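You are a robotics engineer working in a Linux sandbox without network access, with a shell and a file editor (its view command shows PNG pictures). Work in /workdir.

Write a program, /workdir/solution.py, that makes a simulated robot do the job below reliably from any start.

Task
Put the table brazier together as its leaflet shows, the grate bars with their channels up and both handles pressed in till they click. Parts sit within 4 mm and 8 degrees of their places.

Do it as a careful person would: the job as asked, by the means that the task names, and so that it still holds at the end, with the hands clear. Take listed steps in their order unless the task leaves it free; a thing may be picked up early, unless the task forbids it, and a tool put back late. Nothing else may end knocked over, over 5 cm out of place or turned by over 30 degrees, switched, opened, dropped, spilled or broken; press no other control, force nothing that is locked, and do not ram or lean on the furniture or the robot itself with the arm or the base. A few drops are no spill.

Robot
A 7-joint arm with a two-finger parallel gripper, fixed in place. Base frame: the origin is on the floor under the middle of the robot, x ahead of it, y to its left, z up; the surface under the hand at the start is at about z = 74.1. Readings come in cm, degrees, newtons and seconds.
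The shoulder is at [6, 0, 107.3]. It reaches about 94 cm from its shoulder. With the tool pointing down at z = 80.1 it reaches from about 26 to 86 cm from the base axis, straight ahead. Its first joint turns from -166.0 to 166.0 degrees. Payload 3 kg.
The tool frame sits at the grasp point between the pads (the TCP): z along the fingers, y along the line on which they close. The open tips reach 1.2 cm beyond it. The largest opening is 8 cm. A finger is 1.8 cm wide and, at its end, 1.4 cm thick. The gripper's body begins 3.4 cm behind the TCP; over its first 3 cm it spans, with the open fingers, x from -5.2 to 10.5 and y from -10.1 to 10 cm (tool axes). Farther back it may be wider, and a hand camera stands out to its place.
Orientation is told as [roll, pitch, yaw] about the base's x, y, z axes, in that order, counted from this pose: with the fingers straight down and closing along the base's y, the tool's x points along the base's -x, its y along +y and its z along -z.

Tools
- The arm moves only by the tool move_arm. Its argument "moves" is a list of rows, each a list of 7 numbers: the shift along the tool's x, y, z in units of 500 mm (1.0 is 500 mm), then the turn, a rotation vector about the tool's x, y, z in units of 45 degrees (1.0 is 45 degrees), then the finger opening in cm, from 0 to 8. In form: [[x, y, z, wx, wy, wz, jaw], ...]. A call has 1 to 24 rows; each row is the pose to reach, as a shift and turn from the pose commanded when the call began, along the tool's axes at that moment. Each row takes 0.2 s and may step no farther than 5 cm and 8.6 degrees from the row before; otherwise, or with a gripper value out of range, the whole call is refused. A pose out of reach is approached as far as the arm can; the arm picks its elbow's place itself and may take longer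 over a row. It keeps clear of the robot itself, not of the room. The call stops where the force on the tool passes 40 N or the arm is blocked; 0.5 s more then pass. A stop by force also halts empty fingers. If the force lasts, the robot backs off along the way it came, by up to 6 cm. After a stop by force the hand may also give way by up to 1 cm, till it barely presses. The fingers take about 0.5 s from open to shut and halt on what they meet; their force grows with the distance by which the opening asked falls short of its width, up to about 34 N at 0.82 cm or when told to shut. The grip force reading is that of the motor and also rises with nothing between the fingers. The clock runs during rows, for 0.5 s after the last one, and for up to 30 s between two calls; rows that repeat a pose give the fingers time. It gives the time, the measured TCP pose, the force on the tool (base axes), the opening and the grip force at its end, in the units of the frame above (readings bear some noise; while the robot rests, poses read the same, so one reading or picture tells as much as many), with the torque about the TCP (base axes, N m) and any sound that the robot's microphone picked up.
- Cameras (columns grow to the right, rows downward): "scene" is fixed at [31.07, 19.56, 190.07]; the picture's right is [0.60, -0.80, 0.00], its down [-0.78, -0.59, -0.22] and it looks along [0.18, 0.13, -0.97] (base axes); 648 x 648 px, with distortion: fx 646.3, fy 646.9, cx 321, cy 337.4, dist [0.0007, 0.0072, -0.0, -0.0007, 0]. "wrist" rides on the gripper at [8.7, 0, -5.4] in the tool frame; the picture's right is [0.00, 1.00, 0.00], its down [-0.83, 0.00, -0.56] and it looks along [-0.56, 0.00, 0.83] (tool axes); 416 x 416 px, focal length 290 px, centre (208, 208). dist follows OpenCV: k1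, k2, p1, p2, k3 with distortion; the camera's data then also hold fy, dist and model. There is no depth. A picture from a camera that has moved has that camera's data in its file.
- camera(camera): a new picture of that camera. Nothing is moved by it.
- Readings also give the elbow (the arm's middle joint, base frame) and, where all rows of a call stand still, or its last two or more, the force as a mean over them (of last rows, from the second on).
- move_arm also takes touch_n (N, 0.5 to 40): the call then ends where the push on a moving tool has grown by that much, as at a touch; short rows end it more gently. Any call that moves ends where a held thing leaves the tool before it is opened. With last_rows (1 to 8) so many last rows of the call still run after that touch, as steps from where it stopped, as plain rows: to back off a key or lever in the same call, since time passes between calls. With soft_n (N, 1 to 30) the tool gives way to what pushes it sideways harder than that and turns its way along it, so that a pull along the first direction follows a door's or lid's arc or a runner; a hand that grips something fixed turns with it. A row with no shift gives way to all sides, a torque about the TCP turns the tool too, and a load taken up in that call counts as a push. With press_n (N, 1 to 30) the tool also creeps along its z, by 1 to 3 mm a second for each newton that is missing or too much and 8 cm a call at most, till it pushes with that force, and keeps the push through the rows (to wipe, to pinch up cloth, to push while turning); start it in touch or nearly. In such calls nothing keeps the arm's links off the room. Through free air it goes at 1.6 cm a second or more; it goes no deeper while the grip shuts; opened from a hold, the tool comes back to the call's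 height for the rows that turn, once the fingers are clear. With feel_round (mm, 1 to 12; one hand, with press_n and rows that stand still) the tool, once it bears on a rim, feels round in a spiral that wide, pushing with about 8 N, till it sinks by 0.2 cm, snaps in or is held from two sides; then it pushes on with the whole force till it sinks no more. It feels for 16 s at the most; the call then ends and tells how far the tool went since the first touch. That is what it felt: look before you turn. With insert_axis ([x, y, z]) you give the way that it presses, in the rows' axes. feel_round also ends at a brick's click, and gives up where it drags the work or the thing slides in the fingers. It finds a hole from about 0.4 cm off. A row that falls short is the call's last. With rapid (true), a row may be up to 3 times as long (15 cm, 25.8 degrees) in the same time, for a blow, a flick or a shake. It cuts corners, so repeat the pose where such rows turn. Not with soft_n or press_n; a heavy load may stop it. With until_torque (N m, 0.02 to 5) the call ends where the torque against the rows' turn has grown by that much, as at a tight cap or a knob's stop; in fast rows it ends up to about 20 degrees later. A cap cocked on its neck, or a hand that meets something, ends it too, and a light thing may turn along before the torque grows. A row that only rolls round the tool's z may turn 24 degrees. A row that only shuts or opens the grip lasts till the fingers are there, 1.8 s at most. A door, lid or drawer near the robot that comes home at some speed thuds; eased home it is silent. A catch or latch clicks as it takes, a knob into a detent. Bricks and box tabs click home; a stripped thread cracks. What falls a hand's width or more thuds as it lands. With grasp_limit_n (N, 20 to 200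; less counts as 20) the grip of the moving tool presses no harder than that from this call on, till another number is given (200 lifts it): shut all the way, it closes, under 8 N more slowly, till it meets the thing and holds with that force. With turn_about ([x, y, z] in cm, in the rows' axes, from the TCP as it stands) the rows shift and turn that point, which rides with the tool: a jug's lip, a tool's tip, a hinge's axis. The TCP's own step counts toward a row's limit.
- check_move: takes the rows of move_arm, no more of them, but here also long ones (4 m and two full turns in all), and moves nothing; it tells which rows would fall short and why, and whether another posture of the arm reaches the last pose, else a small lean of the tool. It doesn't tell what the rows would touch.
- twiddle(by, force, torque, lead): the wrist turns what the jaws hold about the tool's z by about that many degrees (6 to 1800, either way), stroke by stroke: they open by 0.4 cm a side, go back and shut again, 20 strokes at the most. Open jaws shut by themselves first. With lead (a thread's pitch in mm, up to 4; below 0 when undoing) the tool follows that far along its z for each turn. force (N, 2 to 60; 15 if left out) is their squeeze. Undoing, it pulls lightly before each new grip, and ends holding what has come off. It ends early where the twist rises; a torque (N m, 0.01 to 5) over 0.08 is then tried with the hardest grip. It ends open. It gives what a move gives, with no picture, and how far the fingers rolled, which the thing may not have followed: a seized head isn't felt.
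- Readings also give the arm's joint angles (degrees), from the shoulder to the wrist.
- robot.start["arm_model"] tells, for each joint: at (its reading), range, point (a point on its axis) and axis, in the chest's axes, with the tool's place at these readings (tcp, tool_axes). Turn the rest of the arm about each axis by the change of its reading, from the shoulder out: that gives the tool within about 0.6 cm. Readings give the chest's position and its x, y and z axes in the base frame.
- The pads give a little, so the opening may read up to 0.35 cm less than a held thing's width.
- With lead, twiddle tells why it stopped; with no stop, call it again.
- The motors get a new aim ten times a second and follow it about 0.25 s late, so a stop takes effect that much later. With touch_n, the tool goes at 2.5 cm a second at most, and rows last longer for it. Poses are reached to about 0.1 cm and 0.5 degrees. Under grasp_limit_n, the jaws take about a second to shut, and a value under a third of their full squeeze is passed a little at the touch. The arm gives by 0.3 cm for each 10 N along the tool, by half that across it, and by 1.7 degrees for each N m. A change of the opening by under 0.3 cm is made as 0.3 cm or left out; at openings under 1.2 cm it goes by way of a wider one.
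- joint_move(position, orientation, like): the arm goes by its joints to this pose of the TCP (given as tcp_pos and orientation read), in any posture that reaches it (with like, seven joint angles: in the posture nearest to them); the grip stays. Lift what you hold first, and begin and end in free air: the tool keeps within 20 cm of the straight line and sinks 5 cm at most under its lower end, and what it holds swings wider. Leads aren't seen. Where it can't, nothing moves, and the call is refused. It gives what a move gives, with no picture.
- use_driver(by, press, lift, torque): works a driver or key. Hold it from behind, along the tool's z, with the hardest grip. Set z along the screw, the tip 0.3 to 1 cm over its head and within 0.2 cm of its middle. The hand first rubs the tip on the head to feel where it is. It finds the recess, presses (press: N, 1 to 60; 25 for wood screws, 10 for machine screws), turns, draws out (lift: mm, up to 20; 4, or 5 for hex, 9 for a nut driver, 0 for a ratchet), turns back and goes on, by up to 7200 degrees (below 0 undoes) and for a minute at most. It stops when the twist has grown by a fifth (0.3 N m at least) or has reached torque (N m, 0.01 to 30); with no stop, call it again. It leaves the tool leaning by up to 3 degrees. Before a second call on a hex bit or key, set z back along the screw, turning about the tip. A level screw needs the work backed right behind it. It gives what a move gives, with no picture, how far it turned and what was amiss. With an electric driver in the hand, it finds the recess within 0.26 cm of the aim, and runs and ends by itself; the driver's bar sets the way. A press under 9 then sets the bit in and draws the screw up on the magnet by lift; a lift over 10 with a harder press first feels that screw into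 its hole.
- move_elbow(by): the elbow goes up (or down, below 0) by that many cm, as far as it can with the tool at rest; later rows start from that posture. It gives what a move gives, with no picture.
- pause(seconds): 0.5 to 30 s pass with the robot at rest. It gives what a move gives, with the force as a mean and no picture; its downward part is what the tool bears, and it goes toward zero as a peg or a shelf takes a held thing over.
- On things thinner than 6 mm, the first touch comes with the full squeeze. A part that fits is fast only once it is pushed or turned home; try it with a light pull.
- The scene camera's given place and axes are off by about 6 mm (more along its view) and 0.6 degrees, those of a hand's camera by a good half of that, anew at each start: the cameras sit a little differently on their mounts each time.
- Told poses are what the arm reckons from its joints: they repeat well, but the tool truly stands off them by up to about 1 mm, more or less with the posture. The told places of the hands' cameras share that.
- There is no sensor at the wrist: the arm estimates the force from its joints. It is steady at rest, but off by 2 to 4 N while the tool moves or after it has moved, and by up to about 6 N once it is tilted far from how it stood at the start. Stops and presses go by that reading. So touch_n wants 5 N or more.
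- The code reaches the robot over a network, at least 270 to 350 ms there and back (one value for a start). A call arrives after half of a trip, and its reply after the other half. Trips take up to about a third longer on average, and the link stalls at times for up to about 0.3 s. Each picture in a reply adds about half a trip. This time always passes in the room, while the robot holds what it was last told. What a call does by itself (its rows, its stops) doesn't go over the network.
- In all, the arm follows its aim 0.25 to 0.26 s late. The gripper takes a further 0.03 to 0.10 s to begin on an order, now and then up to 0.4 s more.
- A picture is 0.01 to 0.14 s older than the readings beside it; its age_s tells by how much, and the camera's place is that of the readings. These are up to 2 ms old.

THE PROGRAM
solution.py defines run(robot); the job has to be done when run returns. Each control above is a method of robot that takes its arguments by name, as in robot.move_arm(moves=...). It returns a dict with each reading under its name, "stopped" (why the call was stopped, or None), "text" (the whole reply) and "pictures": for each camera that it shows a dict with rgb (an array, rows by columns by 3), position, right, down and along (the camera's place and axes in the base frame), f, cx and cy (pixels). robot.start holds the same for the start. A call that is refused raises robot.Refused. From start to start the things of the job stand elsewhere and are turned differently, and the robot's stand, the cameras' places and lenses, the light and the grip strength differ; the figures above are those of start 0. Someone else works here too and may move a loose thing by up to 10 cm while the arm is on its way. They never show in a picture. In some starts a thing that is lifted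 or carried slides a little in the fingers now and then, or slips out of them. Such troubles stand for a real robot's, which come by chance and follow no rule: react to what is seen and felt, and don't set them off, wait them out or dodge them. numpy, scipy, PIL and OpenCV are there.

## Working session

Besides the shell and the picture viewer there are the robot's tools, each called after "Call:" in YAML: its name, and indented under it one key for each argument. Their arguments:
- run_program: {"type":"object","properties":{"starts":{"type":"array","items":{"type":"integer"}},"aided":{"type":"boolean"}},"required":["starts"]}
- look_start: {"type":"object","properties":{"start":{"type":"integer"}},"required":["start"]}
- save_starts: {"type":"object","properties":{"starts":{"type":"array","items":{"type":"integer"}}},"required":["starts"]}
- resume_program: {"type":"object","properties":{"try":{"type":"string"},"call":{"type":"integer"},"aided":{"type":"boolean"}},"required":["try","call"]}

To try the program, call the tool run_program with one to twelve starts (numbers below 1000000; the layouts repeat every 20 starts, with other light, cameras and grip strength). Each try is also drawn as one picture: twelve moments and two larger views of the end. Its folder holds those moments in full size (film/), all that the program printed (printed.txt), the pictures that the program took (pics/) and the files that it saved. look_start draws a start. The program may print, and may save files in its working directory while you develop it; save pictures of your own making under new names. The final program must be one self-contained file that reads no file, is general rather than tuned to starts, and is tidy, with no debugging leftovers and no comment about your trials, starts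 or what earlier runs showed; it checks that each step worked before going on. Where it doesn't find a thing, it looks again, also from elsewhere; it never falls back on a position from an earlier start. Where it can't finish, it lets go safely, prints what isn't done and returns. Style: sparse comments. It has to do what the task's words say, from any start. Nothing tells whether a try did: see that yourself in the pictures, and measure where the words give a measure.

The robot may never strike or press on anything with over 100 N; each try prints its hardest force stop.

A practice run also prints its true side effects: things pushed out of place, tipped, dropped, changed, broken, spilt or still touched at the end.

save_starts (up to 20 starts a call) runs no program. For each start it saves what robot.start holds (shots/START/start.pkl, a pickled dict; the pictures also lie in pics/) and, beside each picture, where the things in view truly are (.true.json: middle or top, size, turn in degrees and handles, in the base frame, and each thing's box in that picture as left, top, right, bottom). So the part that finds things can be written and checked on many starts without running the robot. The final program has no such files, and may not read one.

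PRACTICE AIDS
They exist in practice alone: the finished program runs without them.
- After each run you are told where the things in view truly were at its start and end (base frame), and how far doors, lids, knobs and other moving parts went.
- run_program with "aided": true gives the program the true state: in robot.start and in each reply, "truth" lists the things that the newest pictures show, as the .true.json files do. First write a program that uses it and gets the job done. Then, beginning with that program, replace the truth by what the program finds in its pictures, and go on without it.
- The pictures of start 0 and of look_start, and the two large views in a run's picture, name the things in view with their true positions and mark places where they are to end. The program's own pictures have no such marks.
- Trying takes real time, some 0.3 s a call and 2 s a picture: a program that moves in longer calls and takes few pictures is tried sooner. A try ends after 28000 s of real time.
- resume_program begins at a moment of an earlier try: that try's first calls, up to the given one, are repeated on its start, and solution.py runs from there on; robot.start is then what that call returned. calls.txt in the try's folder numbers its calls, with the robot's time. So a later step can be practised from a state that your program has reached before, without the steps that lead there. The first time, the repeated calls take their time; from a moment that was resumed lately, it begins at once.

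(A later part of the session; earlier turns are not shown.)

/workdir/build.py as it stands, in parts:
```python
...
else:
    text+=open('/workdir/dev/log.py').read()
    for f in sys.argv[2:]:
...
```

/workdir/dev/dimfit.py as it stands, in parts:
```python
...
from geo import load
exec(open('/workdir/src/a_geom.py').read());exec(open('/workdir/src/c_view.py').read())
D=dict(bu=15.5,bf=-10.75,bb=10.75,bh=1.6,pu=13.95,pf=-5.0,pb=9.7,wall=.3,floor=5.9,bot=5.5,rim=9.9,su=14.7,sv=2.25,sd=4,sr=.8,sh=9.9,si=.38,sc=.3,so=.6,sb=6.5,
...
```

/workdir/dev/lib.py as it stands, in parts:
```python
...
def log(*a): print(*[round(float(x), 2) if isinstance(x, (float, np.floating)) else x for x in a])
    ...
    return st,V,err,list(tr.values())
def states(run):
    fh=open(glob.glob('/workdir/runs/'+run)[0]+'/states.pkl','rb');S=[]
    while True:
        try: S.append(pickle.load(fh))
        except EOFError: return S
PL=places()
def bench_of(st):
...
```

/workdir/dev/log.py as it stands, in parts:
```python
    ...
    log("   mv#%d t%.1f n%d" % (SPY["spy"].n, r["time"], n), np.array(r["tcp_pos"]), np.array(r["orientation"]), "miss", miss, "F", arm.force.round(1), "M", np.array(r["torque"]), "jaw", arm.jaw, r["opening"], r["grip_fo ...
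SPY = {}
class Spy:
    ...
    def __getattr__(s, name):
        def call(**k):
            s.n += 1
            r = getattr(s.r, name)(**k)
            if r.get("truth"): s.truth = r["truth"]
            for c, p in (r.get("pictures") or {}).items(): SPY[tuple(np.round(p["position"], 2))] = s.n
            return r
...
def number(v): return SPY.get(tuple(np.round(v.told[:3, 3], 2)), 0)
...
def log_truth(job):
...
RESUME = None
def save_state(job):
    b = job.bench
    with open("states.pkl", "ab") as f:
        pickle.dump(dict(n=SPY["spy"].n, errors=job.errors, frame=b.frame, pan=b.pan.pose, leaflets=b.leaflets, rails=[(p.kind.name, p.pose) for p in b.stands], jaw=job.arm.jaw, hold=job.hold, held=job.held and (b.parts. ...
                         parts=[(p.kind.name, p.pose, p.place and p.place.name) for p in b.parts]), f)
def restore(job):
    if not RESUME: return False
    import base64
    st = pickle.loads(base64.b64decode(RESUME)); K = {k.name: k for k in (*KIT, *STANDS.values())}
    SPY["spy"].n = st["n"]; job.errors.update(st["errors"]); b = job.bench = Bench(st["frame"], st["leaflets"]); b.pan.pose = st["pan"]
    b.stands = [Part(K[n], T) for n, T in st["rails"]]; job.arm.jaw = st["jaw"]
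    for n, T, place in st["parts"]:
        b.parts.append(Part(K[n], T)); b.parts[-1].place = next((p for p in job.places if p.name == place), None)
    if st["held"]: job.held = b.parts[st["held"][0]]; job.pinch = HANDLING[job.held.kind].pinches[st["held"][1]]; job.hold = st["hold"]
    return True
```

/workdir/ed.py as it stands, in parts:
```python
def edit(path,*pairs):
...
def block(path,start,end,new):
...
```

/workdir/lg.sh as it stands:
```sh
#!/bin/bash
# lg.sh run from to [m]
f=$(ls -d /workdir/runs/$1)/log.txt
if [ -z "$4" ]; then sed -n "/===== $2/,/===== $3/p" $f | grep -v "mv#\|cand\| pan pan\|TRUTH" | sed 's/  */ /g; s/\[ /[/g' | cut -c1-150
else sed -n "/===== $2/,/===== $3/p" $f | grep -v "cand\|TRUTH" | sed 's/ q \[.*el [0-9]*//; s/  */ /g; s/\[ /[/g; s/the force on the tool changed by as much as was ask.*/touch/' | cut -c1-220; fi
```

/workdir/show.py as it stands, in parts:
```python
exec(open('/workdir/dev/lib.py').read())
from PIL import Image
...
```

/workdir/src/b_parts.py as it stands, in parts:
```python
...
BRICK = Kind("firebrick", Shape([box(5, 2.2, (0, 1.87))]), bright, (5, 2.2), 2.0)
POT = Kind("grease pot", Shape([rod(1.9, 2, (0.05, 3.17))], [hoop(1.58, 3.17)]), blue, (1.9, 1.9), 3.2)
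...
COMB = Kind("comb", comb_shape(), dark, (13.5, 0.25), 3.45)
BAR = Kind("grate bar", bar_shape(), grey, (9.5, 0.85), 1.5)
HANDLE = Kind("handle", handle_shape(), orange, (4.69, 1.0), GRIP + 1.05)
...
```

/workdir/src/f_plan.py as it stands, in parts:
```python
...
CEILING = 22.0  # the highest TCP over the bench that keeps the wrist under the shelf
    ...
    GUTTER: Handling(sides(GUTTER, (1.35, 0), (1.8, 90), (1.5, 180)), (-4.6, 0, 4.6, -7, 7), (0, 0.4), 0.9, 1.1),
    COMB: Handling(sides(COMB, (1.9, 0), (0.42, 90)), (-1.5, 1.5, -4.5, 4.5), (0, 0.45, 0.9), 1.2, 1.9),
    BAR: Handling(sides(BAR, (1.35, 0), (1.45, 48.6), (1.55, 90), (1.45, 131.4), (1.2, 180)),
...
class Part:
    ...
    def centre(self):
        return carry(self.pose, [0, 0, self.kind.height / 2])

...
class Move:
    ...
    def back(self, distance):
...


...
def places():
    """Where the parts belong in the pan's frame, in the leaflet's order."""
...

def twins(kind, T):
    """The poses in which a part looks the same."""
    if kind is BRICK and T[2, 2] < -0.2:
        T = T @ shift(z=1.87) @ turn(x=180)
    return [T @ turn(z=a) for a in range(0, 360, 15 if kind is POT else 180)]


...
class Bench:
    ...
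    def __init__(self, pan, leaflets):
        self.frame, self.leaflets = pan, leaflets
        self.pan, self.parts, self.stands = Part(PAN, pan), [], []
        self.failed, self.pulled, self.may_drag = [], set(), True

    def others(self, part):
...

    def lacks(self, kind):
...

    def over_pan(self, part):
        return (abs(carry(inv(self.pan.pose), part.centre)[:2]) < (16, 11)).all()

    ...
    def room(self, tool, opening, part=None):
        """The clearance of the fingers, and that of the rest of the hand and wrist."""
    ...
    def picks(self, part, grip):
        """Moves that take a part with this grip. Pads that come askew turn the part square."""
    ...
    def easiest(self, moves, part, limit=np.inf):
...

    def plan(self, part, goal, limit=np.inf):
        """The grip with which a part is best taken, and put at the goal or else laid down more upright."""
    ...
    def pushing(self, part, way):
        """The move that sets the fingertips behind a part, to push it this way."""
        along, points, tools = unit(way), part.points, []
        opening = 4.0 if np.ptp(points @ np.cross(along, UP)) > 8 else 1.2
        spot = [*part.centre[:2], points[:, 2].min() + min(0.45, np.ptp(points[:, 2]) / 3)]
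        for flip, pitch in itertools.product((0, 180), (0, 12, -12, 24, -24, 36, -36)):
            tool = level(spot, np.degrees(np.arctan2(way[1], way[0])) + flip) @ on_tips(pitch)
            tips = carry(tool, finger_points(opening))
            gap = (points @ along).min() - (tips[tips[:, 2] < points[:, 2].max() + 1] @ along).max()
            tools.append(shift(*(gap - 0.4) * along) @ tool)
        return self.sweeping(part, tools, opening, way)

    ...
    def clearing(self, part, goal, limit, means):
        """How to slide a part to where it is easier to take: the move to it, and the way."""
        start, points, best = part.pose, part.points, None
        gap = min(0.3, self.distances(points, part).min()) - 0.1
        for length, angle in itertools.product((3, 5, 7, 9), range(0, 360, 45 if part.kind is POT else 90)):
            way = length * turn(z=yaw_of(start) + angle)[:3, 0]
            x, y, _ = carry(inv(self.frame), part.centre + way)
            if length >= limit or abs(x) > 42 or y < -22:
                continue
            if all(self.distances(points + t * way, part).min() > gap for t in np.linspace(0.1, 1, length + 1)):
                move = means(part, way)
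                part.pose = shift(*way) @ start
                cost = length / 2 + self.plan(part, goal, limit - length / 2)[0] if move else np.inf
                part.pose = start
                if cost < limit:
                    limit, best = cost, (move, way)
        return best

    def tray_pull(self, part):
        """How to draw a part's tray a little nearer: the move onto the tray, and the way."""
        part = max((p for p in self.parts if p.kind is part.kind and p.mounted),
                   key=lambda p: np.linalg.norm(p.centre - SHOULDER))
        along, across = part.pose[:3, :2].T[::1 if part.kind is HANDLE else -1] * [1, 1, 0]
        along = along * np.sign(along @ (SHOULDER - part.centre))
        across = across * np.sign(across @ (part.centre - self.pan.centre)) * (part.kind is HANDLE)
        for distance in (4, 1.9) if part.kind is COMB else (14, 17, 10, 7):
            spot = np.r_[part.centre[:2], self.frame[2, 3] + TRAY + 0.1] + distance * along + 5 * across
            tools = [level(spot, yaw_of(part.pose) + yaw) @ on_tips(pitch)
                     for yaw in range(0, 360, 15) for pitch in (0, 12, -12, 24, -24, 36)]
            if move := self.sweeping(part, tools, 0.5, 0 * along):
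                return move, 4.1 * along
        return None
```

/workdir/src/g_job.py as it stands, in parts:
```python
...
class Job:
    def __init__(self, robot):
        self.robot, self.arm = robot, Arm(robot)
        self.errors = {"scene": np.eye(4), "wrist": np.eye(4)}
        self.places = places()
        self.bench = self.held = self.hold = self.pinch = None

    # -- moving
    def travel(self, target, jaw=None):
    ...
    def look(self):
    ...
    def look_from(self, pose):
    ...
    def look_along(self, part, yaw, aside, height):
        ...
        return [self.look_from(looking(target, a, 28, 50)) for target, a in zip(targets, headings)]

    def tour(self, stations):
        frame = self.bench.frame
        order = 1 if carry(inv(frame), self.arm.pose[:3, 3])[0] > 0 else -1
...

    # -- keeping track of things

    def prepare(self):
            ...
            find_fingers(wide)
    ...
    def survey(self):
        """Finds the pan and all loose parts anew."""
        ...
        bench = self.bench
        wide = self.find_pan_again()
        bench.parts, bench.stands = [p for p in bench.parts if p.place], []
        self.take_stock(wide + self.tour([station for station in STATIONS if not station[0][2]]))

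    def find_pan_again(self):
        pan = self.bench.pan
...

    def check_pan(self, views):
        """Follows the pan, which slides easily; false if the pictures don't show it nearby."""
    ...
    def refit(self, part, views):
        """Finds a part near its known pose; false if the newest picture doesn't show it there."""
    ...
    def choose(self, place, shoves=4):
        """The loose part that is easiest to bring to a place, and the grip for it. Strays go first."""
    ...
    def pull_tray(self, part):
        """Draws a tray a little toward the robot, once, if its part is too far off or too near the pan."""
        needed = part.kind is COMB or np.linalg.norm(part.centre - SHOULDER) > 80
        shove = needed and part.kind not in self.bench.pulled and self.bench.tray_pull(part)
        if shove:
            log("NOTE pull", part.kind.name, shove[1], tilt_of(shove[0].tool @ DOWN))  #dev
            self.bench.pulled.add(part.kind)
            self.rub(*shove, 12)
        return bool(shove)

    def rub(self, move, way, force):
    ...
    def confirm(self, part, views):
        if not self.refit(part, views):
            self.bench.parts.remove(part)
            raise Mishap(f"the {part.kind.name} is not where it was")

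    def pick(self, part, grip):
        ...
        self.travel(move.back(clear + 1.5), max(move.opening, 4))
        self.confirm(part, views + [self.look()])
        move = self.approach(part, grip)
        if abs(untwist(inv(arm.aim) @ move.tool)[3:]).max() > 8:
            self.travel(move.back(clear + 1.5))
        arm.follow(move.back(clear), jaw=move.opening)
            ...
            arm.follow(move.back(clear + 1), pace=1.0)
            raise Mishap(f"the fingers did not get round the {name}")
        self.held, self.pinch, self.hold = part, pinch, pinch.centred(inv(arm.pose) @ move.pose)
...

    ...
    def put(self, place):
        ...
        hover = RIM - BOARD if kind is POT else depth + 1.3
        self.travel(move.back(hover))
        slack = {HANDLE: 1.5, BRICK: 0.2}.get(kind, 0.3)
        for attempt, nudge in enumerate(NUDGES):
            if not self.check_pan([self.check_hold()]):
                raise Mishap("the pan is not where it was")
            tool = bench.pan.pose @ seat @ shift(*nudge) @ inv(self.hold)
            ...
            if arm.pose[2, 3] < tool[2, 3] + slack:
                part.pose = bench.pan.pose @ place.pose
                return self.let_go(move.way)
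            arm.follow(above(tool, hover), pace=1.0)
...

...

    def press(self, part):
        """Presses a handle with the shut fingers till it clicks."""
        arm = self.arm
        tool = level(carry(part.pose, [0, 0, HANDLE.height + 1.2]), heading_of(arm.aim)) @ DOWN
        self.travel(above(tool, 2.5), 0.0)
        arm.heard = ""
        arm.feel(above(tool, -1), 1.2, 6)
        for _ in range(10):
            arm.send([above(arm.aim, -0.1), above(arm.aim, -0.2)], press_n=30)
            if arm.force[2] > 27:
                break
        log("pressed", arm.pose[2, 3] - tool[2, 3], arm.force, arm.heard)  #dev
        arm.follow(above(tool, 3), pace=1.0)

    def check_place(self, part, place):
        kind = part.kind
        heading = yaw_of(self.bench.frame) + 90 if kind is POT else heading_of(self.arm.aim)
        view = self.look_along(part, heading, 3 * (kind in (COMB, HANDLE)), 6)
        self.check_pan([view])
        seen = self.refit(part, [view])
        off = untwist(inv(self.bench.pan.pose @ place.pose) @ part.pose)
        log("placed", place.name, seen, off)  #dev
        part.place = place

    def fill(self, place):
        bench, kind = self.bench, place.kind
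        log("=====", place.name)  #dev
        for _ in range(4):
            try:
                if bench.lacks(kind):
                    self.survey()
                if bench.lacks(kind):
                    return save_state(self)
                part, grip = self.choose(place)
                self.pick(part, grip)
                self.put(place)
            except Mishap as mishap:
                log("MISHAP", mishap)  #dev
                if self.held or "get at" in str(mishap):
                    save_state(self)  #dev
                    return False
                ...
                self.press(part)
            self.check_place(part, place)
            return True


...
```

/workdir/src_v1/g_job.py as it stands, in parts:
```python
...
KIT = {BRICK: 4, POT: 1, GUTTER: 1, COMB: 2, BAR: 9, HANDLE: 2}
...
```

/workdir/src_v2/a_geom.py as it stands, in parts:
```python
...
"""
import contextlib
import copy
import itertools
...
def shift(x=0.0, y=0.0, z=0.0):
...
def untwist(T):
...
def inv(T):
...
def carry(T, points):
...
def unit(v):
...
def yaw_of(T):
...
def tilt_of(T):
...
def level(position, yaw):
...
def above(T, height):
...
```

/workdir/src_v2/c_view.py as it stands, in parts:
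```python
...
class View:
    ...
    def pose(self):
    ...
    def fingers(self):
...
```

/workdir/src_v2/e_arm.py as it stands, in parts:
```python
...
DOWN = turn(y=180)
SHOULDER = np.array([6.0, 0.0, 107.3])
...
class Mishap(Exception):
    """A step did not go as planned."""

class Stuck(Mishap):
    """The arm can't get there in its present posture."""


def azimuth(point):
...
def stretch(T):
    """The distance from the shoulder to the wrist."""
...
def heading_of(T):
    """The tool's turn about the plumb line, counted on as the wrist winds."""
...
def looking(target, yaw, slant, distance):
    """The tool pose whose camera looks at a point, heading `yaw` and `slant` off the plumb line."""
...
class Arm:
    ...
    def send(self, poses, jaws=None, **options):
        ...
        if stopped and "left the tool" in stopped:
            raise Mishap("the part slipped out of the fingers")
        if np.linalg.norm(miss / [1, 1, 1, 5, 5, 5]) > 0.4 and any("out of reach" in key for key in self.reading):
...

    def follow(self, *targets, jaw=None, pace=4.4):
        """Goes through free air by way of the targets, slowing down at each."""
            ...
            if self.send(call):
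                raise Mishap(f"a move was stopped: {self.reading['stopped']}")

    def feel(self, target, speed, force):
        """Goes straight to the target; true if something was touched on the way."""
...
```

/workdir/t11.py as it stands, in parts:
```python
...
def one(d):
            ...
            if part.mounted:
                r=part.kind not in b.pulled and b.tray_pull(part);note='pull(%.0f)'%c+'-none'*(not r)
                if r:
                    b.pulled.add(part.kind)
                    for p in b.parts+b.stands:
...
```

```bash
cd /workdir && OMP_NUM_THREADS=1 python3 t11.py | sed 's/  */ /g'; cat > t31.py <<'EOF'
exec(open('dev/lib.py').read())
b=bench_of(states('022_start43')[3]);part=[p for p in b.parts if p.kind is BRICK and not p.place][0];goal=b.pan.pose@PL[3].pose
P=part.pose
for d in [(0,3),(3,0),(5,0),(7,0),(9,0),(6,-3)]:
    part.pose=shift(*b.frame[:3,:2]@d)@P;c,g=b.plan(part,goal);c1,m=b.easiest(b.picks(part,g),part)
    print(d,'%.1f %.1f sp%.0f z%.2f p%.0f r%.0f'%(c,c1,*untwist(g.hand@DOWN)[[0,2,4]],np.degrees(np.arcsin(m.tool[2,1]))),round(stretch(m.tool),1),np.array(b.room(m.tool,m.opening,part)))
EOF
python3 t31.py
```

```text
25 (24s): comb 2 pull(18) 3.1=2.5+0.6 sp-2 z0.25 p-0 r-4
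7 (34s): comb 1 pull(15) 0.6=0.0+0.6 sp-2 z0.25 p-0 r0; comb 2 pull(15)-none 14.8=10.3+0.0 sp-2 z1.15 p-0 r-12
0 (19s): comb 1 pull(11) 0.6=0.0+0.6 sp-2 z0.25 p-0 r0
10 (29s): comb 1 pull(15) 0.6=0.0+0.6 sp-2 z0.25 p-0 r-0; comb 2 pull(14)-none 14.5=10.0+0.0 sp-2 z1.15 p-0 r-12
21 (38s): comb 1 pull(16) 0.7=0.0+0.7 sp-2 z0.25 p-0 r-0; comb 2 pull(14)-none 14.3=13.7+0.6 sp-2 z0.25 p-0 r-16; bar 8 9.9=7.2+2.7 sp-2 z0.59 p-20 r-8; bar 9 pull(inf) 9.2=6.4+2.8 sp-2 z0.59 p-20 r-8
34 (25s): comb 2 pull(17) 0.6=0.0+0.6 sp-2 z0.25 p-0 r-0; bar 8 pull(14) 8.4=5.7+2.7 sp-2 z0.59 p-20 r0; bar 9 9.3=6.5+2.8 sp-2 z0.59 p-20 r-8
36 (29s): brick 2 10.3=6.1+1.2 sp0 z1.05 p-0 r-16; comb 1 pull(11) 0.6=0.0+0.6 sp-2 z0.25 p-0 r-0; comb 2 7.7=7.1+0.6 sp-2 z0.25 p-0 r-8
37 (30s): comb 1 pull(14) 0.6=0.0+0.6 sp-2 z0.25 p-0 r-0; comb 2 pull(11)-none 11.4=10.2+1.2 sp-2 z0.29 p-6 r-12
6 (23s): comb 2 pull(17) 1.0=0.4+0.6 sp-2 z0.25 p-0 r-0; bar 7 pull(13) 7.6=6.3+1.3 sp-2 z0.56 p-6 r-4; bar 8 8.4=6.4+2.0 sp-2 z0.58 p-12 r-12; bar 9 NONE pull(inf)-none
9 (37s): comb 1 pull(16) 0.6=0.0+0.6 sp-2 z0.25 p-0 r0; comb 2 pull(15)-none 15.0=12.4+0.3 sp-2 z0.70 p-0 r-16
(0, 3) 13.1 6.3 sp3 z1.11 p-12 r-0 71.0 [1.17 0.65]
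(3, 0) 17.9 11.5 sp-3 z1.09 p-6 r20 69.6 [0.4  0.91]
(5, 0) 9.7 4.9 sp-3 z0.74 p-6 r8 67.9 [0.4  0.55]
(7, 0) 3.4 1.4 sp0 z0.51 p-12 r-0 68.3 [0.55 1.32]
(9, 0) 4.1 2.1 sp0 z0.51 p-12 r-0 69.1 [0.55 3.32]
(6, -3) 3.6 1.7 sp-2 z0.45 p-0 r4 67.8 [0.4  0.86]
```

```bash
cd /workdir && python3 - <<'EOF'
from ed import *
edit('f_plan.py',"(0, 0.45, 0.9), 1.2, 1.9)","(0, 0.45), 1.2, 1.9)",
"itertools.product((3, 5, 7, 9), range(0, 360, 45 if part.kind is POT else 90)):","itertools.product((6, 9, 3), range(0, 360, 45)):",
"if length >= limit or abs(x) > 42","if length / 2 >= limit or abs(x) > 42",
'''        along, points, tools = unit(way), part.points, []
''','''        along, points, tools = unit(way), part.points, []
        if part.kind is not POT and 0.3 < abs(along @ part.pose[:3, 0]) < 0.8:
            return None
''',"self.failed, self.pulled, self.may_drag = [], set(), True","self.failed, self.pulls, self.may_drag = [], {kind: [] for kind in KIT}, True",
"return move, 4.1 * along","return move, 4.2 * along")
edit('g_job.py','''        """Draws a tray a little toward the robot, once, if its part is too far off or too near the pan."""
        needed = part.kind is COMB or np.linalg.norm(part.centre - SHOULDER) > 80
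        shove = needed and part.kind not in self.bench.pulled and self.bench.tray_pull(part)
''','''        """Draws a tray a little toward the robot if its part is too far off or too near the pan."""
        pulls = self.bench.pulls[part.kind]
        needed = part.kind is COMB or np.linalg.norm(part.centre - SHOULDER) > 80
        shove = needed and len(pulls) < 1 + (part.kind is BAR) and self.bench.tray_pull(part)
''','''            self.bench.pulled.add(part.kind)
            self.rub(*shove, 12)
        return bool(shove)
''','''            pulls.append(shove)
            self.rub(*shove, 12)
        return bool(shove)

    def return_rack(self):
        pulls = self.bench.pulls[BAR]
        if len(pulls) > 1 and not any(p.kind is BAR and not p.place for p in self.bench.parts):
            (move, way), (_, earlier) = pulls.pop(), pulls.pop()
            move.tool = shift(*way) @ move.tool
            self.rub(move, -way - earlier, 12)
''','''            self.check_place(part, place)
''','''            self.check_place(part, place)
            self.return_rack()
''')
edit('/workdir/t11.py','part.kind not in b.pulled','len(b.pulls[part.kind])<1+(part.kind is BAR)','b.pulled.add(part.kind)','b.pulls[part.kind].append(r)')
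EOF
cat > t31.py <<'EOF'
exec(open('dev/lib.py').read())
b=bench_of(states('022_start43')[3]);part=[p for p in b.parts if p.kind is BRICK and not p.place][0];goal=b.pan.pose@PL[3].pose
for i in range(4):
    c,g=b.plan(part,goal);print(c,g.awkward);t=time.time()
    if not g.awkward: break
    r=b.clearing(part,goal,c,b.pushing);print('push',r and r[1]);r=r or b.clearing(part,goal,c,b.dragging);print(r and (r[1],tilt_of(r[0].tool@DOWN)),time.time()-t)
    if r: part.pose=shift(*3*unit(r[1]))@part.pose
EOF
python3 t31.py
```

```text
20.887620217611246 True
push None
(array([-4.58, -7.75,  0.  ]), np.float64(12.000000000000018)) 22.396201848983765
16.923511861078023 True
push None
(array([-3.05, -5.16,  0.  ]), np.float64(0.0)) 21.389115810394287
9.17728971125673 False
```

```bash
cd /workdir && for d in runs/022*; do sed -n '/===== handle 1/,$p' $d/log.txt | grep "^seated\|^pressed" | awk '{printf "%s %s, ", $1,$2}'; echo; done; ./lg.sh 022_start25 "handle 2" "xx" m | sed 's/miss \[[^]]*\] //; s/ M \[[^]]*\]//' | sed -n '/^seated/,$p' | cut -c1-160; python3 -c "
import cv2;print(cv2.__version__,hasattr(cv2,'createLineSegmentDetector'))"
```

```text
seated 0.06, pressed -0.03, seated 0.12, pressed -0.04, 
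seated 0.04, pressed -0.05, seated 0.08, pressed -0.05, 
seated 0.12, pressed -0.02, seated 0.16, pressed -0.03, 
seated 0.11, pressed -0.03, seated 0.1, pressed -0.04, 
seated 0.12 [0. 0.6 2. ]
 mv#402 t784.9 n1 [68.62 -10.54 87.89] [7.3 0.1 0.2] F [0. 0.7 1.8] jaw 0.0 1.98 26.9 
 mv#403 t786.2 n2 [68.62 -10.54 87.89] [7.3 0.1 0.2] F [-0. 0.7 1.5] jaw 2.49 2.47 0.2 
 mv#404 t788.4 n7 [68.61 -10.53 90.39] [7.2 0. 0.2] F [0.2 0.6 -0.1] jaw 2.49 2.47 0.1 
 mv#405 t790.0 n4 [68.59 -10.51 91.87] [7.3 0.1 0.2] F [1.8 -1.1 -0.9] jaw 2.49 2.47 0.2 
 mv#406 t791.6 n4 [68.65 -10.52 92.69] [0.1 -0.1 0.1] F [1.4 -0.4 -0.2] jaw 0.0 0.0 20.9 
 mv#407 t795.0 n15 [68.66 -10.56 90.22] [0.1 0. 0.1] F [0.5 -0.5 0.3] jaw 0.0 0.0 21.2 {'touch_n': 6} stopped in row 13: touch
 mv#408 t796.2 n2 [68.69 -10.55 90.14] [0.2 -0.1 0.1] F [-8. 2.2 24.4] jaw 0.0 0.0 21.2 {'press_n': 30} 
 mv#409 t797.5 n2 [68.69 -10.55 90.14] [0.3 -0.1 0.1] F [-10.9 3.1 32.7] jaw 0.0 0.0 21.2 {'press_n': 30} 
pressed -0.04 [-10.9 3.1 32.7] snap
 mv#410 t799.5 n6 [68.58 -10.52 91.7 ] [0.1 -0.1 0.2] F [0.3 0.8 -1.1] jaw 0.0 0.0 20.9 
 mv#411 t801.1 n4 [68.57 -7.54 94.96] [-0.1 0.2 0.1] F [1.4 -0.7 -0.8] jaw 8.0 8.02 0.1 
 #412 pan pan moved [-0. -0.01 -0. 0. -0. 0.03] support 0.43 err [0.05 0.02 -0.07] tilt 0.01 0
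 #412 refit handle moved [-0.01 -0. 0.01 -0.04 -0.04 -0.04] support 0.75
placed handle 2 True [-0.01 -0.01 0.01 -0.04 -0.04 -0.07]
4.12.0 True
```

```bash
cd /workdir && python3 - <<'EOF'
from ed import *
edit('a_geom.py',"import contextlib\n","import collections\nimport contextlib\n")
edit('e_arm.py','''class Stuck(Mishap):''','''class Upset(Mishap):
    """Things near the hand may have moved."""


class Slip(Upset):
    """The part has left the fingers."""


class Stuck(Mishap):''','raise Mishap("the part slipped out of the fingers")','raise Slip("the part slipped out of the fingers")',
'''raise Mishap(f"a move was stopped: {self.reading['stopped']}")''','''raise Upset("the hand met something on its way")''')
edit('f_plan.py',"return carry(self.pose, [0, 0, self.kind.height / 2])","return carry(self.pose, [0, 0, self.kind.shape.corners[:, 2].max() / 2])",
'''    def over_pan(''','''    def occupant(self, place):
        return next((p for p in self.parts if p.place is place), None)

    def assign(self, part):
        """Gives a part the place that it sits in, if there is one."""
        part.place = None
        for place in (p for p in PLACES if p.kind is part.kind and not self.occupant(p)):
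            ideal = Part(part.kind, self.pan.pose @ place.pose)
            turns = [untwist(inv(ideal.pose) @ T)[3:] for T in twins(part.kind, part.pose)]
            angle = tilt_of(part.pose) if part.kind is POT else np.linalg.norm(turns, axis=1).min()
            if np.linalg.norm(part.centre - ideal.centre) < 0.33 and angle < 5:
                part.place, part.pose, part.stray = place, ideal.pose, False
        return part.place

    def over_pan(''','''def twins(''','''PLACES = places()


def twins(''')
edit('g_job.py','''        self.places = places()
        self.bench = self.held = self.hold = self.pinch = None
''','''        self.bench = self.held = self.hold = self.pinch = self.doubt = None
        self.clicked = set()
''','''    # -- keeping track of things
''','''    def circle(self, spot):
        """Pictures of a spot from all the sides that the wrist allows."""
        x, y, _ = carry(inv(self.bench.pan.pose), spot)
        height = 6 if abs(x) < 20 and y > -12 else 1
        target = [*spot[:2], self.bench.frame[2, 3] + height]
        return [self.look_from(looking(target, azimuth(spot) + yaw, slant, 29 - height))
                for yaw, slant in ((-60, 30), (0, 32), (30, 2), (60, 30), (125, 25))]

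    # -- keeping track of things
''','''    def find_pan_again(self):''','''    def review(self, spot):
        """Sees how things lie round a spot where something has happened."""
        bench, views = self.bench, self.circle(spot)
        log_review(self, spot, views)  #dev
        self.check_pan(views)

    def find_pan_again(self):''',
'''            self.bench.parts.remove(part)
            raise Mishap(f"the {part.kind.name} is not where it was")''','''            self.bench.parts.remove(part)
            raise (Upset if part.stray else Mishap)(f"the {part.kind.name} is not where it was")''',
'''        self.confirm(part, views + [self.look()])
''','''        self.confirm(part, views + [self.look()])
        if self.bench.assign(part):
            return
''','''raise Mishap(f"the fingers did not get round the {name}")''','''raise Upset(f"the fingers did not get round the {name}")''',
'''        self.travel(move.back(hover))
''','''        self.travel(move.back(hover))
        arm.heard = ""
''','''                raise Mishap("the pan is not where it was")''','''                self.find_pan_again()
                raise Mishap("the pan was not where it had been")''',
"part.pose = bench.pan.pose @ place.pose\n","part.pose, part.stray = bench.pan.pose @ place.pose, True\n")
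block('g_job.py','    def press(','','''    def press(self, part):
        """Presses a handle with the shut fingers till it clicks."""
        arm = self.arm

        def clicked():
            return "snap" in arm.heard or "click" in arm.heard

        for spot in (0, 3, -3):
            tool = level(carry(part.pose, [spot, 0, HANDLE.height + 1.2]), heading_of(arm.aim)) @ DOWN
            self.travel(above(tool, 2.5), 0.0)
            arm.feel(above(tool, -1), 1.2, 6)
            for _ in range(10):
                if arm.force[2] < 27:
                    arm.send([above(arm.aim, -0.1), above(arm.aim, -0.2)], press_n=30)
            if not clicked():
                arm.send([above(arm.aim, -0.1 * step) for step in range(1, 16)])
            log("pressed", arm.pose[2, 3] - tool[2, 3], arm.force, arm.heard)  #dev
            arm.follow(above(tool, 3), pace=1.0)
            if clicked():
                return
        raise Upset("the handle did not click")

    def check_place(self, part):
        """Looks from two sides whether a part sits in its place, and its neighbours still do."""
        bench, kind = self.bench, part.kind
        heading = yaw_of(bench.frame) + 90 if kind is POT else heading_of(self.arm.aim)
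        views = [self.look_along(part, heading, aside, 6.5) for aside in (-3.5, 3.5)]
        self.check_pan(views)
        beside = [p for p in bench.others(part) if p.kind is kind and np.linalg.norm(p.centre - part.centre) < 7]
        for other in [part] + beside:
            place, before = other.place, other.pose
            seen = self.refit(other, views)
            log("placed", kind.name, seen, untwist(inv(before) @ other.pose))  #dev
            if not (seen and bench.assign(other)):
                other.place, other.pose = place, before
                raise Upset(f"a {kind.name} does not sit right")

    def lay_down(self):
        raise Mishap("no place to lay it down")

    # -- the whole

    def undone(self):
        return [place for place in PLACES if not (self.bench and self.bench.occupant(place))
                or place.kind is HANDLE and place not in self.clicked]

    def fill(self, place):
        bench, kind = self.bench, place.kind
        log("=====", place.name)  #dev
        if not self.held and not bench.occupant(place):
            if bench.lacks(kind):
                self.survey()
            self.pick(*self.choose(place))
        part = self.held or bench.occupant(place)
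        if self.held:
            self.put(place)
        if part:
            if kind is HANDLE:
                self.press(part)
                self.clicked.add(place)
            self.check_place(part)

    def step(self):
        if self.doubt is not None and not self.held:
            spot, self.doubt = self.doubt, None
            self.review(spot)
        else:
            self.return_rack()
            self.fill(self.undone()[0])

    def assemble(self):
        self.prepare()
        steps = collections.Counter()
        while (self.undone() or self.doubt is not None) and steps[len(self.undone())] < 16:
            steps[len(self.undone())] += 1
            save_state(self)  #dev
            try:
                self.step()
            except Mishap as mishap:
                print(f"trying again: {mishap}")
                log("MISHAP", mishap)  #dev
                if isinstance(mishap, Upset):
                    self.doubt = self.arm.pose[:3, 3]
                if isinstance(mishap, Slip) and self.held:
                    self.bench.parts.remove(self.held)
                    self.held = None

    def withdraw(self):
        """Lays down what is still held, and takes the hand away from the work."""
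        if self.held:
            self.lay_down()
        if self.bench:
            heading = azimuth(self.bench.pan.centre)
            self.travel(level([*SHOULDER[:2], self.bench.frame[2, 3] + CEILING], heading) @ shift(40) @ DOWN, 8)


def run(robot):
    robot = Spy(robot)  #dev
    job = Job(robot)
    job.prepare = (lambda: 0) if restore(job) else job.prepare  #dev
    for stage in (job.assemble, job.withdraw):
        try:
            stage()
        except (Mishap, robot.Refused) as problem:
            print(f"stopped: {problem}")
        log_truth(job)  #dev
    left = ", ".join(place.name for place in job.undone())
    print(f"not done: {left}" if left else "the brazier is assembled")
''')
edit('/workdir/dev/log.py','''def save_state(job):
    b = job.bench
    with open("states.pkl", "ab") as f:
        pickle.dump(dict(n=''','''def log_review(job, spot, views):
    log("NOTE review")
    save_state(job, "reviews.pkl", spot=spot, views=[(number(v), v.opening) for v in views], truths=[SPY["truths"].get(number(v)) for v in views])
def save_state(job, name="states.pkl", **more):
    b = job.bench
    with open(name, "ab") as f:
        pickle.dump(dict(**more, doubt=job.doubt, clicked=[p.name for p in job.clicked], n=''',
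"p.place and p.place.name) for p in b.parts]","p.place and p.place.name, p.stray) for p in b.parts]",
'''    for n, T, place in st["parts"]:
        b.parts.append(Part(K[n], T)); b.parts[-1].place = next((p for p in job.places if p.name == place), None)
''','''    for n, T, place, *more in st["parts"]:
        b.parts.append(Part(K[n], T, *more)); b.parts[-1].place = next((p for p in PLACES if p.name == place), None)
    job.doubt = st.get("doubt"); job.clicked = {p for p in PLACES if p.name in st.get("clicked", ())}
''','''if r.get("truth"): s.truth = r["truth"]''','''if r.get("truth"): s.truth = SPY.setdefault("truths", {})[s.n] = r["truth"]''',"SPY = {}",'SPY = {"truths": {}}')
edit('/workdir/dev/lib.py','PL=places()','PL=PLACES',"def states(run):","def states(run,name='states'):","+'/states.pkl'","+'/%s.pkl'%name")
EOF
python3 build.py dev
```

```text
1756 lines
```

Call:
run_program:
  starts: [61,63,66,69,71,72,74,75]
  aided: true

```text
start 61: the program ran to its end; ended at 1261 s after 582 calls; force stops 3, the hardest at 40 N; side effects: none; picture: runs/023_start61/film.png
truly, at the start (base frame, cm): brazier pan middle [73.6, 15.0, 79.2], turned -94.0 degrees; grate bar middle [55.8, 51.7, 77.1], turned -14.0 degrees; grate bar middle [59.1, 50.8, 77.1], turned -14.0 degrees; grate bar middle [62.4, 50.0, 77.1], turned -14.0 degrees; grate bar middle [65.7, 49.2, 77.1], turned -14.0 degrees; grate bar middle [69.0, 48.3, 77.1], turned -14.0 degrees; grate bar middle [72.3, 47.5, 77.1], turned -14.0 degrees; grate bar middle [75.6, 46.7, 77.1], turned -14.0 degrees; grate bar middle [78.9, 45.8, 77.1], turned -14.0 degrees; grate bar middle [82.2, 45.0, 77.1], turned -14.0 degrees; grate comb middle [55.6, 17.4, 76.9], turned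 -93.0 degrees; grate comb middle [59.4, 17.1, 76.9], turned -93.0 degrees; grease gutter middle [51.2, 17.6, 76.1], turned -93.0 degrees; small firebrick middle [52.1, -15.3, 76.2], turned -104.0 degrees; small firebrick middle [60.4, -21.6, 76.2], turned -7.0 degrees; small firebrick middle [68.0, -22.5, 76.2], turned -7.0 degrees
truly, at the end (base frame, cm): brazier pan middle [73.5, 14.9, 79.2], turned -94.0 degrees; grate bar middle [74.0, 2.9, 85.5], turned -93.0 degrees; grate bar middle [74.1, 5.9, 85.5], turned -94.0 degrees; grate bar middle [74.3, 8.9, 85.5], turned -94.0 degrees; grate bar middle [74.5, 11.9, 85.5], turned -94.0 degrees; grate bar middle [74.7, 14.9, 85.5], turned -94.0 degrees; grate bar middle [74.9, 17.9, 85.5], turned -94.0 degrees; grate bar middle [75.1, 20.9, 85.5], turned -94.0 degrees; grate bar middle [75.3, 23.9, 85.5], turned -94.0 degrees; grate bar middle [75.5, 26.9, 85.5], turned -94.0 degrees; grate comb middle [81.6, 14.5, 84.1], turned -94.0 degrees; grate comb middle [69.8, 15.2, 84.1], turned -94.0 degrees; grease gutter middle [65.5, 15.4, 83.0], turned -94.0 degrees; small firebrick middle [75.9, 17.9, 81.2], turned -94.0 degrees; small firebrick middle [76.3, 24.1, 81.2], turned -94.0 degrees; small firebrick middle [75.2, 5.4, 81.2], turned -94.0 degrees
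trying again: the grease pot is not where it was
the brazier is assembled

start 63: the program ran to its end; ended at 1195 s after 566 calls; force stops 0; side effects: none; picture: runs/023_start63/film.png
truly, at the start (base frame, cm): brazier pan middle [71.9, 10.4, 79.5], turned -85.0 degrees; grate bar middle [49.8, 39.0, 77.4], turned 8.0 degrees; grate bar middle [53.2, 39.4, 77.4], turned 8.0 degrees; grate bar middle [56.5, 39.9, 77.4], turned 8.0 degrees; grate bar middle [59.9, 40.4, 77.4], turned 8.0 degrees; grate bar middle [63.3, 40.8, 77.4], turned 8.0 degrees; grate bar middle [66.6, 41.3, 77.4], turned 8.0 degrees; grate bar middle [70.0, 41.8, 77.4], turned 8.0 degrees; grate bar middle [73.4, 42.2, 77.4], turned 8.0 degrees; grate bar middle [76.7, 42.7, 77.4], turned 8.0 degrees; grate comb middle [52.1, 8.6, 77.2], turned -86.0 degrees; grate comb middle [55.9, 8.9, 77.2], turned -86.0 degrees; grease gutter middle [47.7, 8.4, 76.3], turned -86.0 degrees; small firebrick middle [56.9, -30.6, 76.4], turned -166.0 degrees; small firebrick middle [63.9, -23.9, 76.4], turned 4.0 degrees; small firebrick middle [77.2, -29.0, 76.4], turned -161.0 degrees
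truly, at the end (base frame, cm): brazier pan middle [72.0, 10.5, 79.5], turned -85.0 degrees; grate bar middle [74.3, -1.3, 85.8], turned -85.0 degrees; grate bar middle [73.9, 1.7, 85.8], turned -85.0 degrees; grate bar middle [73.7, 4.7, 85.8], turned -85.0 degrees; grate bar middle [73.4, 7.7, 85.8], turned -85.0 degrees; grate bar middle [73.2, 10.7, 85.8], turned -85.0 degrees; grate bar middle [72.9, 13.7, 85.8], turned -85.0 degrees; grate bar middle [72.7, 16.7, 85.8], turned -85.0 degrees; grate bar middle [72.4, 19.6, 85.8], turned -85.0 degrees; grate bar middle [72.1, 22.7, 85.8], turned -85.0 degrees; grate comb middle [80.1, 11.3, 84.4], turned -85.0 degrees; grate comb middle [68.4, 10.3, 84.4], turned -85.0 degrees; grease gutter middle [64.1, 9.8, 83.2], turned -85.0 degrees; small firebrick middle [73.5, 20.0, 81.4], turned 95.0 degrees; small firebrick middle [75.0, 1.4, 81.4], turned -85.0 degrees; small firebrick middle [74.1, 13.8, 81.4], turned 95.0 degrees
trying again: the part slipped out of the fingers
the brazier is assembled

start 66: the program ran to its end; ended at 1231 s after 589 calls; force stops 0; side effects: none; picture: runs/023_start66/film.png
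truly, at the start (base frame, cm): brazier pan middle [72.0, 19.0, 77.9], turned -94.0 degrees; grate bar middle [53.2, 48.8, 75.8], turned 2.0 degrees; grate bar middle [56.6, 48.9, 75.8], turned 2.0 degrees; grate bar middle [60.0, 49.0, 75.8], turned 2.0 degrees; grate bar middle [63.4, 49.1, 75.8], turned 2.0 degrees; grate bar middle [66.8, 49.2, 75.8], turned 2.0 degrees; grate bar middle [70.2, 49.3, 75.8], turned 2.0 degrees; grate bar middle [73.6, 49.4, 75.8], turned 2.0 degrees; grate bar middle [77.0, 49.5, 75.8], turned 2.0 degrees; grate bar middle [80.4, 49.6, 75.8], turned 2.0 degrees; grate comb middle [52.1, 19.8, 75.6], turned -93.0 degrees; grate comb middle [55.9, 19.6, 75.6], turned -93.0 degrees; grease gutter middle [47.7, 20.1, 74.8], turned -93.0 degrees; small firebrick middle [56.4, -18.7, 74.9], turned -170.0 degrees; small firebrick middle [64.9, -15.4, 74.9], turned -1.0 degrees; small firebrick middle [72.5, -15.6, 74.9], turned -1.0 degrees
truly, at the end (base frame, cm): brazier pan middle [72.1, 19.1, 77.9], turned -94.0 degrees; grate bar middle [72.5, 7.1, 84.2], turned -94.0 degrees; grate bar middle [72.7, 10.1, 84.2], turned -94.0 degrees; grate bar middle [72.9, 13.1, 84.2], turned -94.0 degrees; grate bar middle [73.1, 16.1, 84.2], turned -94.0 degrees; grate bar middle [73.3, 19.1, 84.2], turned -94.0 degrees; grate bar middle [73.5, 22.1, 84.2], turned -94.0 degrees; grate bar middle [73.8, 25.0, 84.2], turned -94.0 degrees; grate bar middle [73.9, 28.0, 84.2], turned -94.0 degrees; grate bar middle [74.3, 31.0, 84.2], turned -94.0 degrees; grate comb middle [80.3, 18.6, 82.8], turned -94.0 degrees; grate comb middle [68.5, 19.4, 82.8], turned -94.0 degrees; grease gutter middle [64.2, 19.6, 81.7], turned -94.0 degrees;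 small firebrick middle [74.9, 28.3, 79.9], turned 86.0 degrees; small firebrick middle [73.6, 9.6, 79.9], turned -94.0 degrees; small firebrick middle [74.1, 15.9, 79.9], turned -94.0 degrees
trying again: the part slipped out of the fingers
the brazier is assembled

start 69: the program ran to its end; ended at 952 s after 469 calls; force stops 0; side effects: none; picture: runs/023_start69/film.png
truly, at the start (base frame, cm): brazier pan middle [66.1, -5.7, 79.1], turned -97.0 degrees; grate bar middle [56.3, 29.9, 77.0], turned -14.0 degrees; grate bar middle [59.6, 29.1, 77.0], turned -14.0 degrees; grate bar middle [62.9, 28.3, 77.0], turned -14.0 degrees; grate bar middle [66.2, 27.5, 77.0], turned -14.0 degrees; grate bar middle [69.6, 26.7, 77.0], turned -14.0 degrees; grate bar middle [72.9, 25.9, 77.0], turned -14.0 degrees; grate bar middle [76.2, 25.1, 77.0], turned -14.0 degrees; grate bar middle [79.5, 24.3, 77.0], turned -14.0 degrees; grate bar middle [82.8, 23.5, 77.0], turned -14.0 degrees; grate comb middle [49.0, -3.7, 76.8], turned -97.0 degrees; grate comb middle [52.8, -4.2, 76.8], turned -97.0 degrees; grease gutter middle [41.7, -2.5, 75.5], turned 84.0 degrees; small firebrick middle [42.6, -36.5, 76.1], turned -61.0 degrees; small firebrick middle [52.3, -36.8, 76.1], turned -7.0 degrees; small firebrick middle [59.8, -37.7, 76.1], turned -7.0 degrees
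truly, at the end (base frame, cm): brazier pan middle [66.2, -5.7, 79.1], turned -97.0 degrees; grate bar middle [66.2, -17.7, 85.4], turned -96.0 degrees; grate bar middle [66.5, -14.8, 85.4], turned -97.0 degrees; grate bar middle [66.8, -11.8, 85.4], turned -97.0 degrees; grate bar middle [67.2, -8.8, 85.4], turned -97.0 degrees; grate bar middle [67.5, -5.8, 85.4], turned -97.0 degrees; grate bar middle [67.7, -2.8, 85.4], turned -97.0 degrees; grate bar middle [68.2, 0.1, 85.4], turned -97.0 degrees; grate bar middle [68.5, 3.1, 85.4], turned -97.0 degrees; grate bar middle [68.9, 6.1, 85.4], turned -97.0 degrees; grate comb middle [74.4, -6.6, 84.0], turned -97.0 degrees; grate comb middle [62.6, -5.2, 84.0], turned -97.0 degrees; grease gutter middle [58.3, -4.9, 82.9], turned 83.0 degrees; small firebrick middle [69.6, 3.3, 81.1], turned -96.0 degrees; small firebrick middle [67.4, -15.3, 81.1], turned -97.0 degrees; small firebrick middle [68.8, -2.9, 81.1], turned -96.0 degrees
the brazier is assembled

start 71: the program ran to its end; ended at 919 s after 461 calls; force stops 0; side effects: none; picture: runs/023_start71/film.png
truly, at the start (base frame, cm): brazier pan middle [67.3, 12.9, 79.6], turned -90.0 degrees; grate bar middle [44.4, 42.2, 77.5], turned 10.0 degrees; grate bar middle [47.7, 42.8, 77.5], turned 10.0 degrees; grate bar middle [51.1, 43.4, 77.5], turned 10.0 degrees; grate bar middle [54.4, 44.0, 77.5], turned 10.0 degrees; grate bar middle [57.8, 44.7, 77.5], turned 10.0 degrees; grate bar middle [61.1, 45.3, 77.5], turned 10.0 degrees; grate bar middle [64.5, 45.9, 77.5], turned 10.0 degrees; grate bar middle [67.8, 46.5, 77.5], turned 10.0 degrees; grate bar middle [71.1, 47.1, 77.5], turned 10.0 degrees; grate comb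 middle [46.0, 12.0, 77.2], turned -88.0 degrees; grate comb middle [49.8, 12.1, 77.2], turned -88.0 degrees; grease gutter middle [41.6, 11.8, 76.4], turned -88.0 degrees; small firebrick middle [47.7, -17.8, 76.5], turned -76.0 degrees; small firebrick middle [63.6, -18.6, 76.5], turned 28.0 degrees; small firebrick middle [46.6, -28.1, 76.3], turned -82.0 degrees
truly, at the end (base frame, cm): brazier pan middle [67.3, 12.9, 79.6], turned -90.0 degrees; grate bar middle [68.6, 1.0, 85.9], turned -90.0 degrees; grate bar middle [68.6, 4.0, 85.9], turned -90.0 degrees; grate bar middle [68.6, 7.0, 85.9], turned -90.0 degrees; grate bar middle [68.5, 10.0, 85.9], turned -90.0 degrees; grate bar middle [68.5, 13.0, 85.9], turned -90.0 degrees; grate bar middle [68.6, 16.0, 85.9], turned -90.0 degrees; grate bar middle [68.6, 19.0, 85.9], turned -90.0 degrees; grate bar middle [68.6, 22.0, 85.9], turned -90.0 degrees; grate bar middle [68.5, 25.0, 85.9], turned -90.0 degrees; grate comb middle [75.5, 13.0, 84.4], turned -90.0 degrees; grate comb middle [63.6, 13.0, 84.4], turned -90.0 degrees; grease gutter middle [59.4, 12.9, 83.3], turned -90.0 degrees; small firebrick middle [69.5, 22.3, 81.5], turned -90.0 degrees; small firebrick middle [69.6, 16.1, 81.5], turned -90.0 degrees; small firebrick middle [69.6, 3.5, 81.5], turned -90.0 degrees
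the brazier is assembled

start 72: the program ran to its end; ended at 927 s after 468 calls; force stops 0; side effects: none; picture: runs/023_start72/film.png
truly, at the start (base frame, cm): brazier pan middle [58.4, 28.3, 78.0], turned -86.0 degrees; grate bar middle [33.9, 58.7, 75.9], turned 4.0 degrees; grate bar middle [37.3, 58.9, 75.9], turned 4.0 degrees; grate bar middle [40.7, 59.2, 75.9], turned 4.0 degrees; grate bar middle [44.1, 59.4, 75.9], turned 4.0 degrees; grate bar middle [47.4, 59.6, 75.9], turned 4.0 degrees; grate bar middle [50.8, 59.9, 75.9], turned 4.0 degrees; grate bar middle [54.2, 60.1, 75.9], turned 4.0 degrees; grate bar middle [57.6, 60.3, 75.9], turned 4.0 degrees; grate bar middle [61.0, 60.6, 75.9], turned 4.0 degrees; grate comb middle [39.6, 27.1, 75.7], turned -81.0 degrees; grate comb middle [43.4, 27.7, 75.7], turned -81.0 degrees; grease gutter middle [35.3, 26.5, 74.8], turned -81.0 degrees; small firebrick middle [40.0, -8.6, 74.9], turned -7.0 degrees; small firebrick middle [51.7, -8.1, 74.9], turned 7.0 degrees; small firebrick middle [59.2, -7.2, 74.9], turned 7.0 degrees
truly, at the end (base frame, cm): brazier pan middle [58.5, 28.4, 78.0], turned -86.0 degrees; grate bar middle [60.7, 16.6, 84.3], turned -86.0 degrees; grate bar middle [60.4, 19.6, 84.3], turned -86.0 degrees; grate bar middle [60.2, 22.6, 84.3], turned -86.0 degrees; grate bar middle [59.9, 25.6, 84.3], turned -86.0 degrees; grate bar middle [59.7, 28.6, 84.3], turned -86.0 degrees; grate bar middle [59.5, 31.6, 84.3], turned -86.0 degrees; grate bar middle [59.3, 34.5, 84.3], turned -86.0 degrees; grate bar middle [59.0, 37.5, 84.3], turned -86.0 degrees; grate bar middle [58.7, 40.6, 84.3], turned -86.0 degrees; grate comb middle [66.6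, 29.1, 82.9], turned -85.0 degrees; grate comb middle [54.8, 28.2, 82.9], turned -86.0 degrees; grease gutter middle [50.5, 27.8, 81.7], turned -86.0 degrees; small firebrick middle [61.5, 19.2, 79.9], turned -86.0 degrees; small firebrick middle [60.1, 37.9, 79.9], turned -85.0 degrees; small firebrick middle [60.4, 31.7, 79.9], turned -86.0 degrees
the brazier is assembled

start 74: the program ran to its end; ended at 1110 s after 548 calls; force stops 0; side effects: none; picture: runs/023_start74/film.png
truly, at the start (base frame, cm): brazier pan middle [72.3, 25.8, 78.9], turned -86.0 degrees; grate bar middle [46.2, 58.2, 76.8], turned -2.0 degrees; grate bar middle [49.6, 58.2, 76.8], turned -2.0 degrees; grate bar middle [53.0, 58.1, 76.8], turned -2.0 degrees; grate bar middle [56.4, 58.0, 76.8], turned -2.0 degrees; grate bar middle [59.8, 57.9, 76.8], turned -2.0 degrees; grate bar middle [63.2, 57.8, 76.8], turned -2.0 degrees; grate bar middle [66.6, 57.7, 76.8], turned -2.0 degrees; grate bar middle [70.0, 57.6, 76.8], turned -2.0 degrees; grate bar middle [73.4, 57.5, 76.8], turned -2.0 degrees; grate comb middle [52.1, 25.1, 76.6], turned -88.0 degrees; grate comb middle [55.9, 25.3, 76.6], turned -88.0 degrees; grease gutter middle [47.7, 25.0, 75.8], turned -88.0 degrees; small firebrick middle [52.9, -13.6, 75.9], turned 143.0 degrees; small firebrick middle [61.6, -6.8, 75.9], turned 4.0 degrees; small firebrick middle [69.2, -6.2, 75.9], turned 4.0 degrees
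truly, at the end (base frame, cm): brazier pan middle [72.4, 25.9, 78.9], turned -86.0 degrees; grate bar middle [74.5, 14.1, 85.2], turned -86.0 degrees; grate bar middle [74.2, 17.0, 85.2], turned -86.0 degrees; grate bar middle [74.0, 20.1, 85.2], turned -86.0 degrees; grate bar middle [73.8, 23.0, 85.2], turned -86.0 degrees; grate bar middle [73.7, 26.0, 85.2], turned -86.0 degrees; grate bar middle [73.5, 29.0, 85.2], turned -86.0 degrees; grate bar middle [73.1, 32.0, 85.2], turned -86.0 degrees; grate bar middle [73.0, 35.0, 85.2], turned -86.0 degrees; grate bar middle [72.8, 38.0, 85.2], turned -86.0 degrees; grate comb middle [80.5, 26.5, 83.8], turned -86.0 degrees; grate comb middle [68.7, 25.7, 83.8], turned -86.0 degrees; grease gutter middle [64.4, 25.3, 82.7], turned -86.0 degrees; small firebrick middle [73.9, 35.4, 80.9], turned 94.0 degrees; small firebrick middle [75.2, 16.7, 80.9], turned -86.0 degrees; small firebrick middle [74.4, 29.2, 80.9], turned -86.0 degrees
the brazier is assembled

start 75: the program ran to its end; ended at 918 s after 467 calls; force stops 0; side effects: none; picture: runs/023_start75/film.png
truly, at the start (base frame, cm): brazier pan middle [63.2, 3.5, 78.2], turned -92.0 degrees; grate bar middle [52.8, 36.6, 76.1], turned 1.0 degrees; grate bar middle [56.2, 36.7, 76.1], turned 1.0 degrees; grate bar middle [59.6, 36.7, 76.1], turned 1.0 degrees; grate bar middle [63.0, 36.7, 76.1], turned 1.0 degrees; grate bar middle [66.4, 36.8, 76.1], turned 1.0 degrees; grate bar middle [69.8, 36.8, 76.1], turned 1.0 degrees; grate bar middle [73.2, 36.8, 76.1], turned 1.0 degrees; grate bar middle [76.6, 36.9, 76.1], turned 1.0 degrees; grate bar middle [80.0, 36.9, 76.1], turned 1.0 degrees; grate comb middle [45.3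, 6.3, 75.9], turned -94.0 degrees; grate comb middle [49.1, 6.0, 75.9], turned -94.0 degrees; grease gutter middle [40.9, 6.6, 75.1], turned -94.0 degrees; small firebrick middle [42.2, -24.5, 75.2], turned -102.0 degrees; small firebrick middle [51.0, -34.7, 75.2], turned 177.0 degrees; small firebrick middle [58.9, -28.6, 75.2], turned -2.0 degrees
truly, at the end (base frame, cm): brazier pan middle [63.3, 3.5, 78.2], turned -92.0 degrees; grate bar middle [64.1, -8.4, 84.5], turned -92.0 degrees; grate bar middle [64.2, -5.4, 84.5], turned -92.0 degrees; grate bar middle [64.3, -2.4, 84.5], turned -92.0 degrees; grate bar middle [64.4, 0.6, 84.5], turned -92.0 degrees; grate bar middle [64.5, 3.5, 84.5], turned -92.0 degrees; grate bar middle [64.6, 6.5, 84.5], turned -92.0 degrees; grate bar middle [64.8, 9.5, 84.5], turned -92.0 degrees; grate bar middle [64.8, 12.6, 84.5], turned -92.0 degrees; grate bar middle [64.9, 15.6, 84.5], turned -92.0 degrees; grate comb middle [71.4, 3.3, 83.1], turned -92.0 degrees; grate comb middle [59.6, 3.7, 83.1], turned -92.0 degrees; grease gutter middle [55.3, 3.8, 82.0], turned -92.0 degrees; small firebrick middle [65.9, 12.8, 80.2], turned -92.0 degrees; small firebrick middle [65.2, -5.9, 80.2], turned 88.0 degrees; small firebrick middle [65.7, 6.6, 80.2], turned -92.0 degrees
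the brazier is assembled
```

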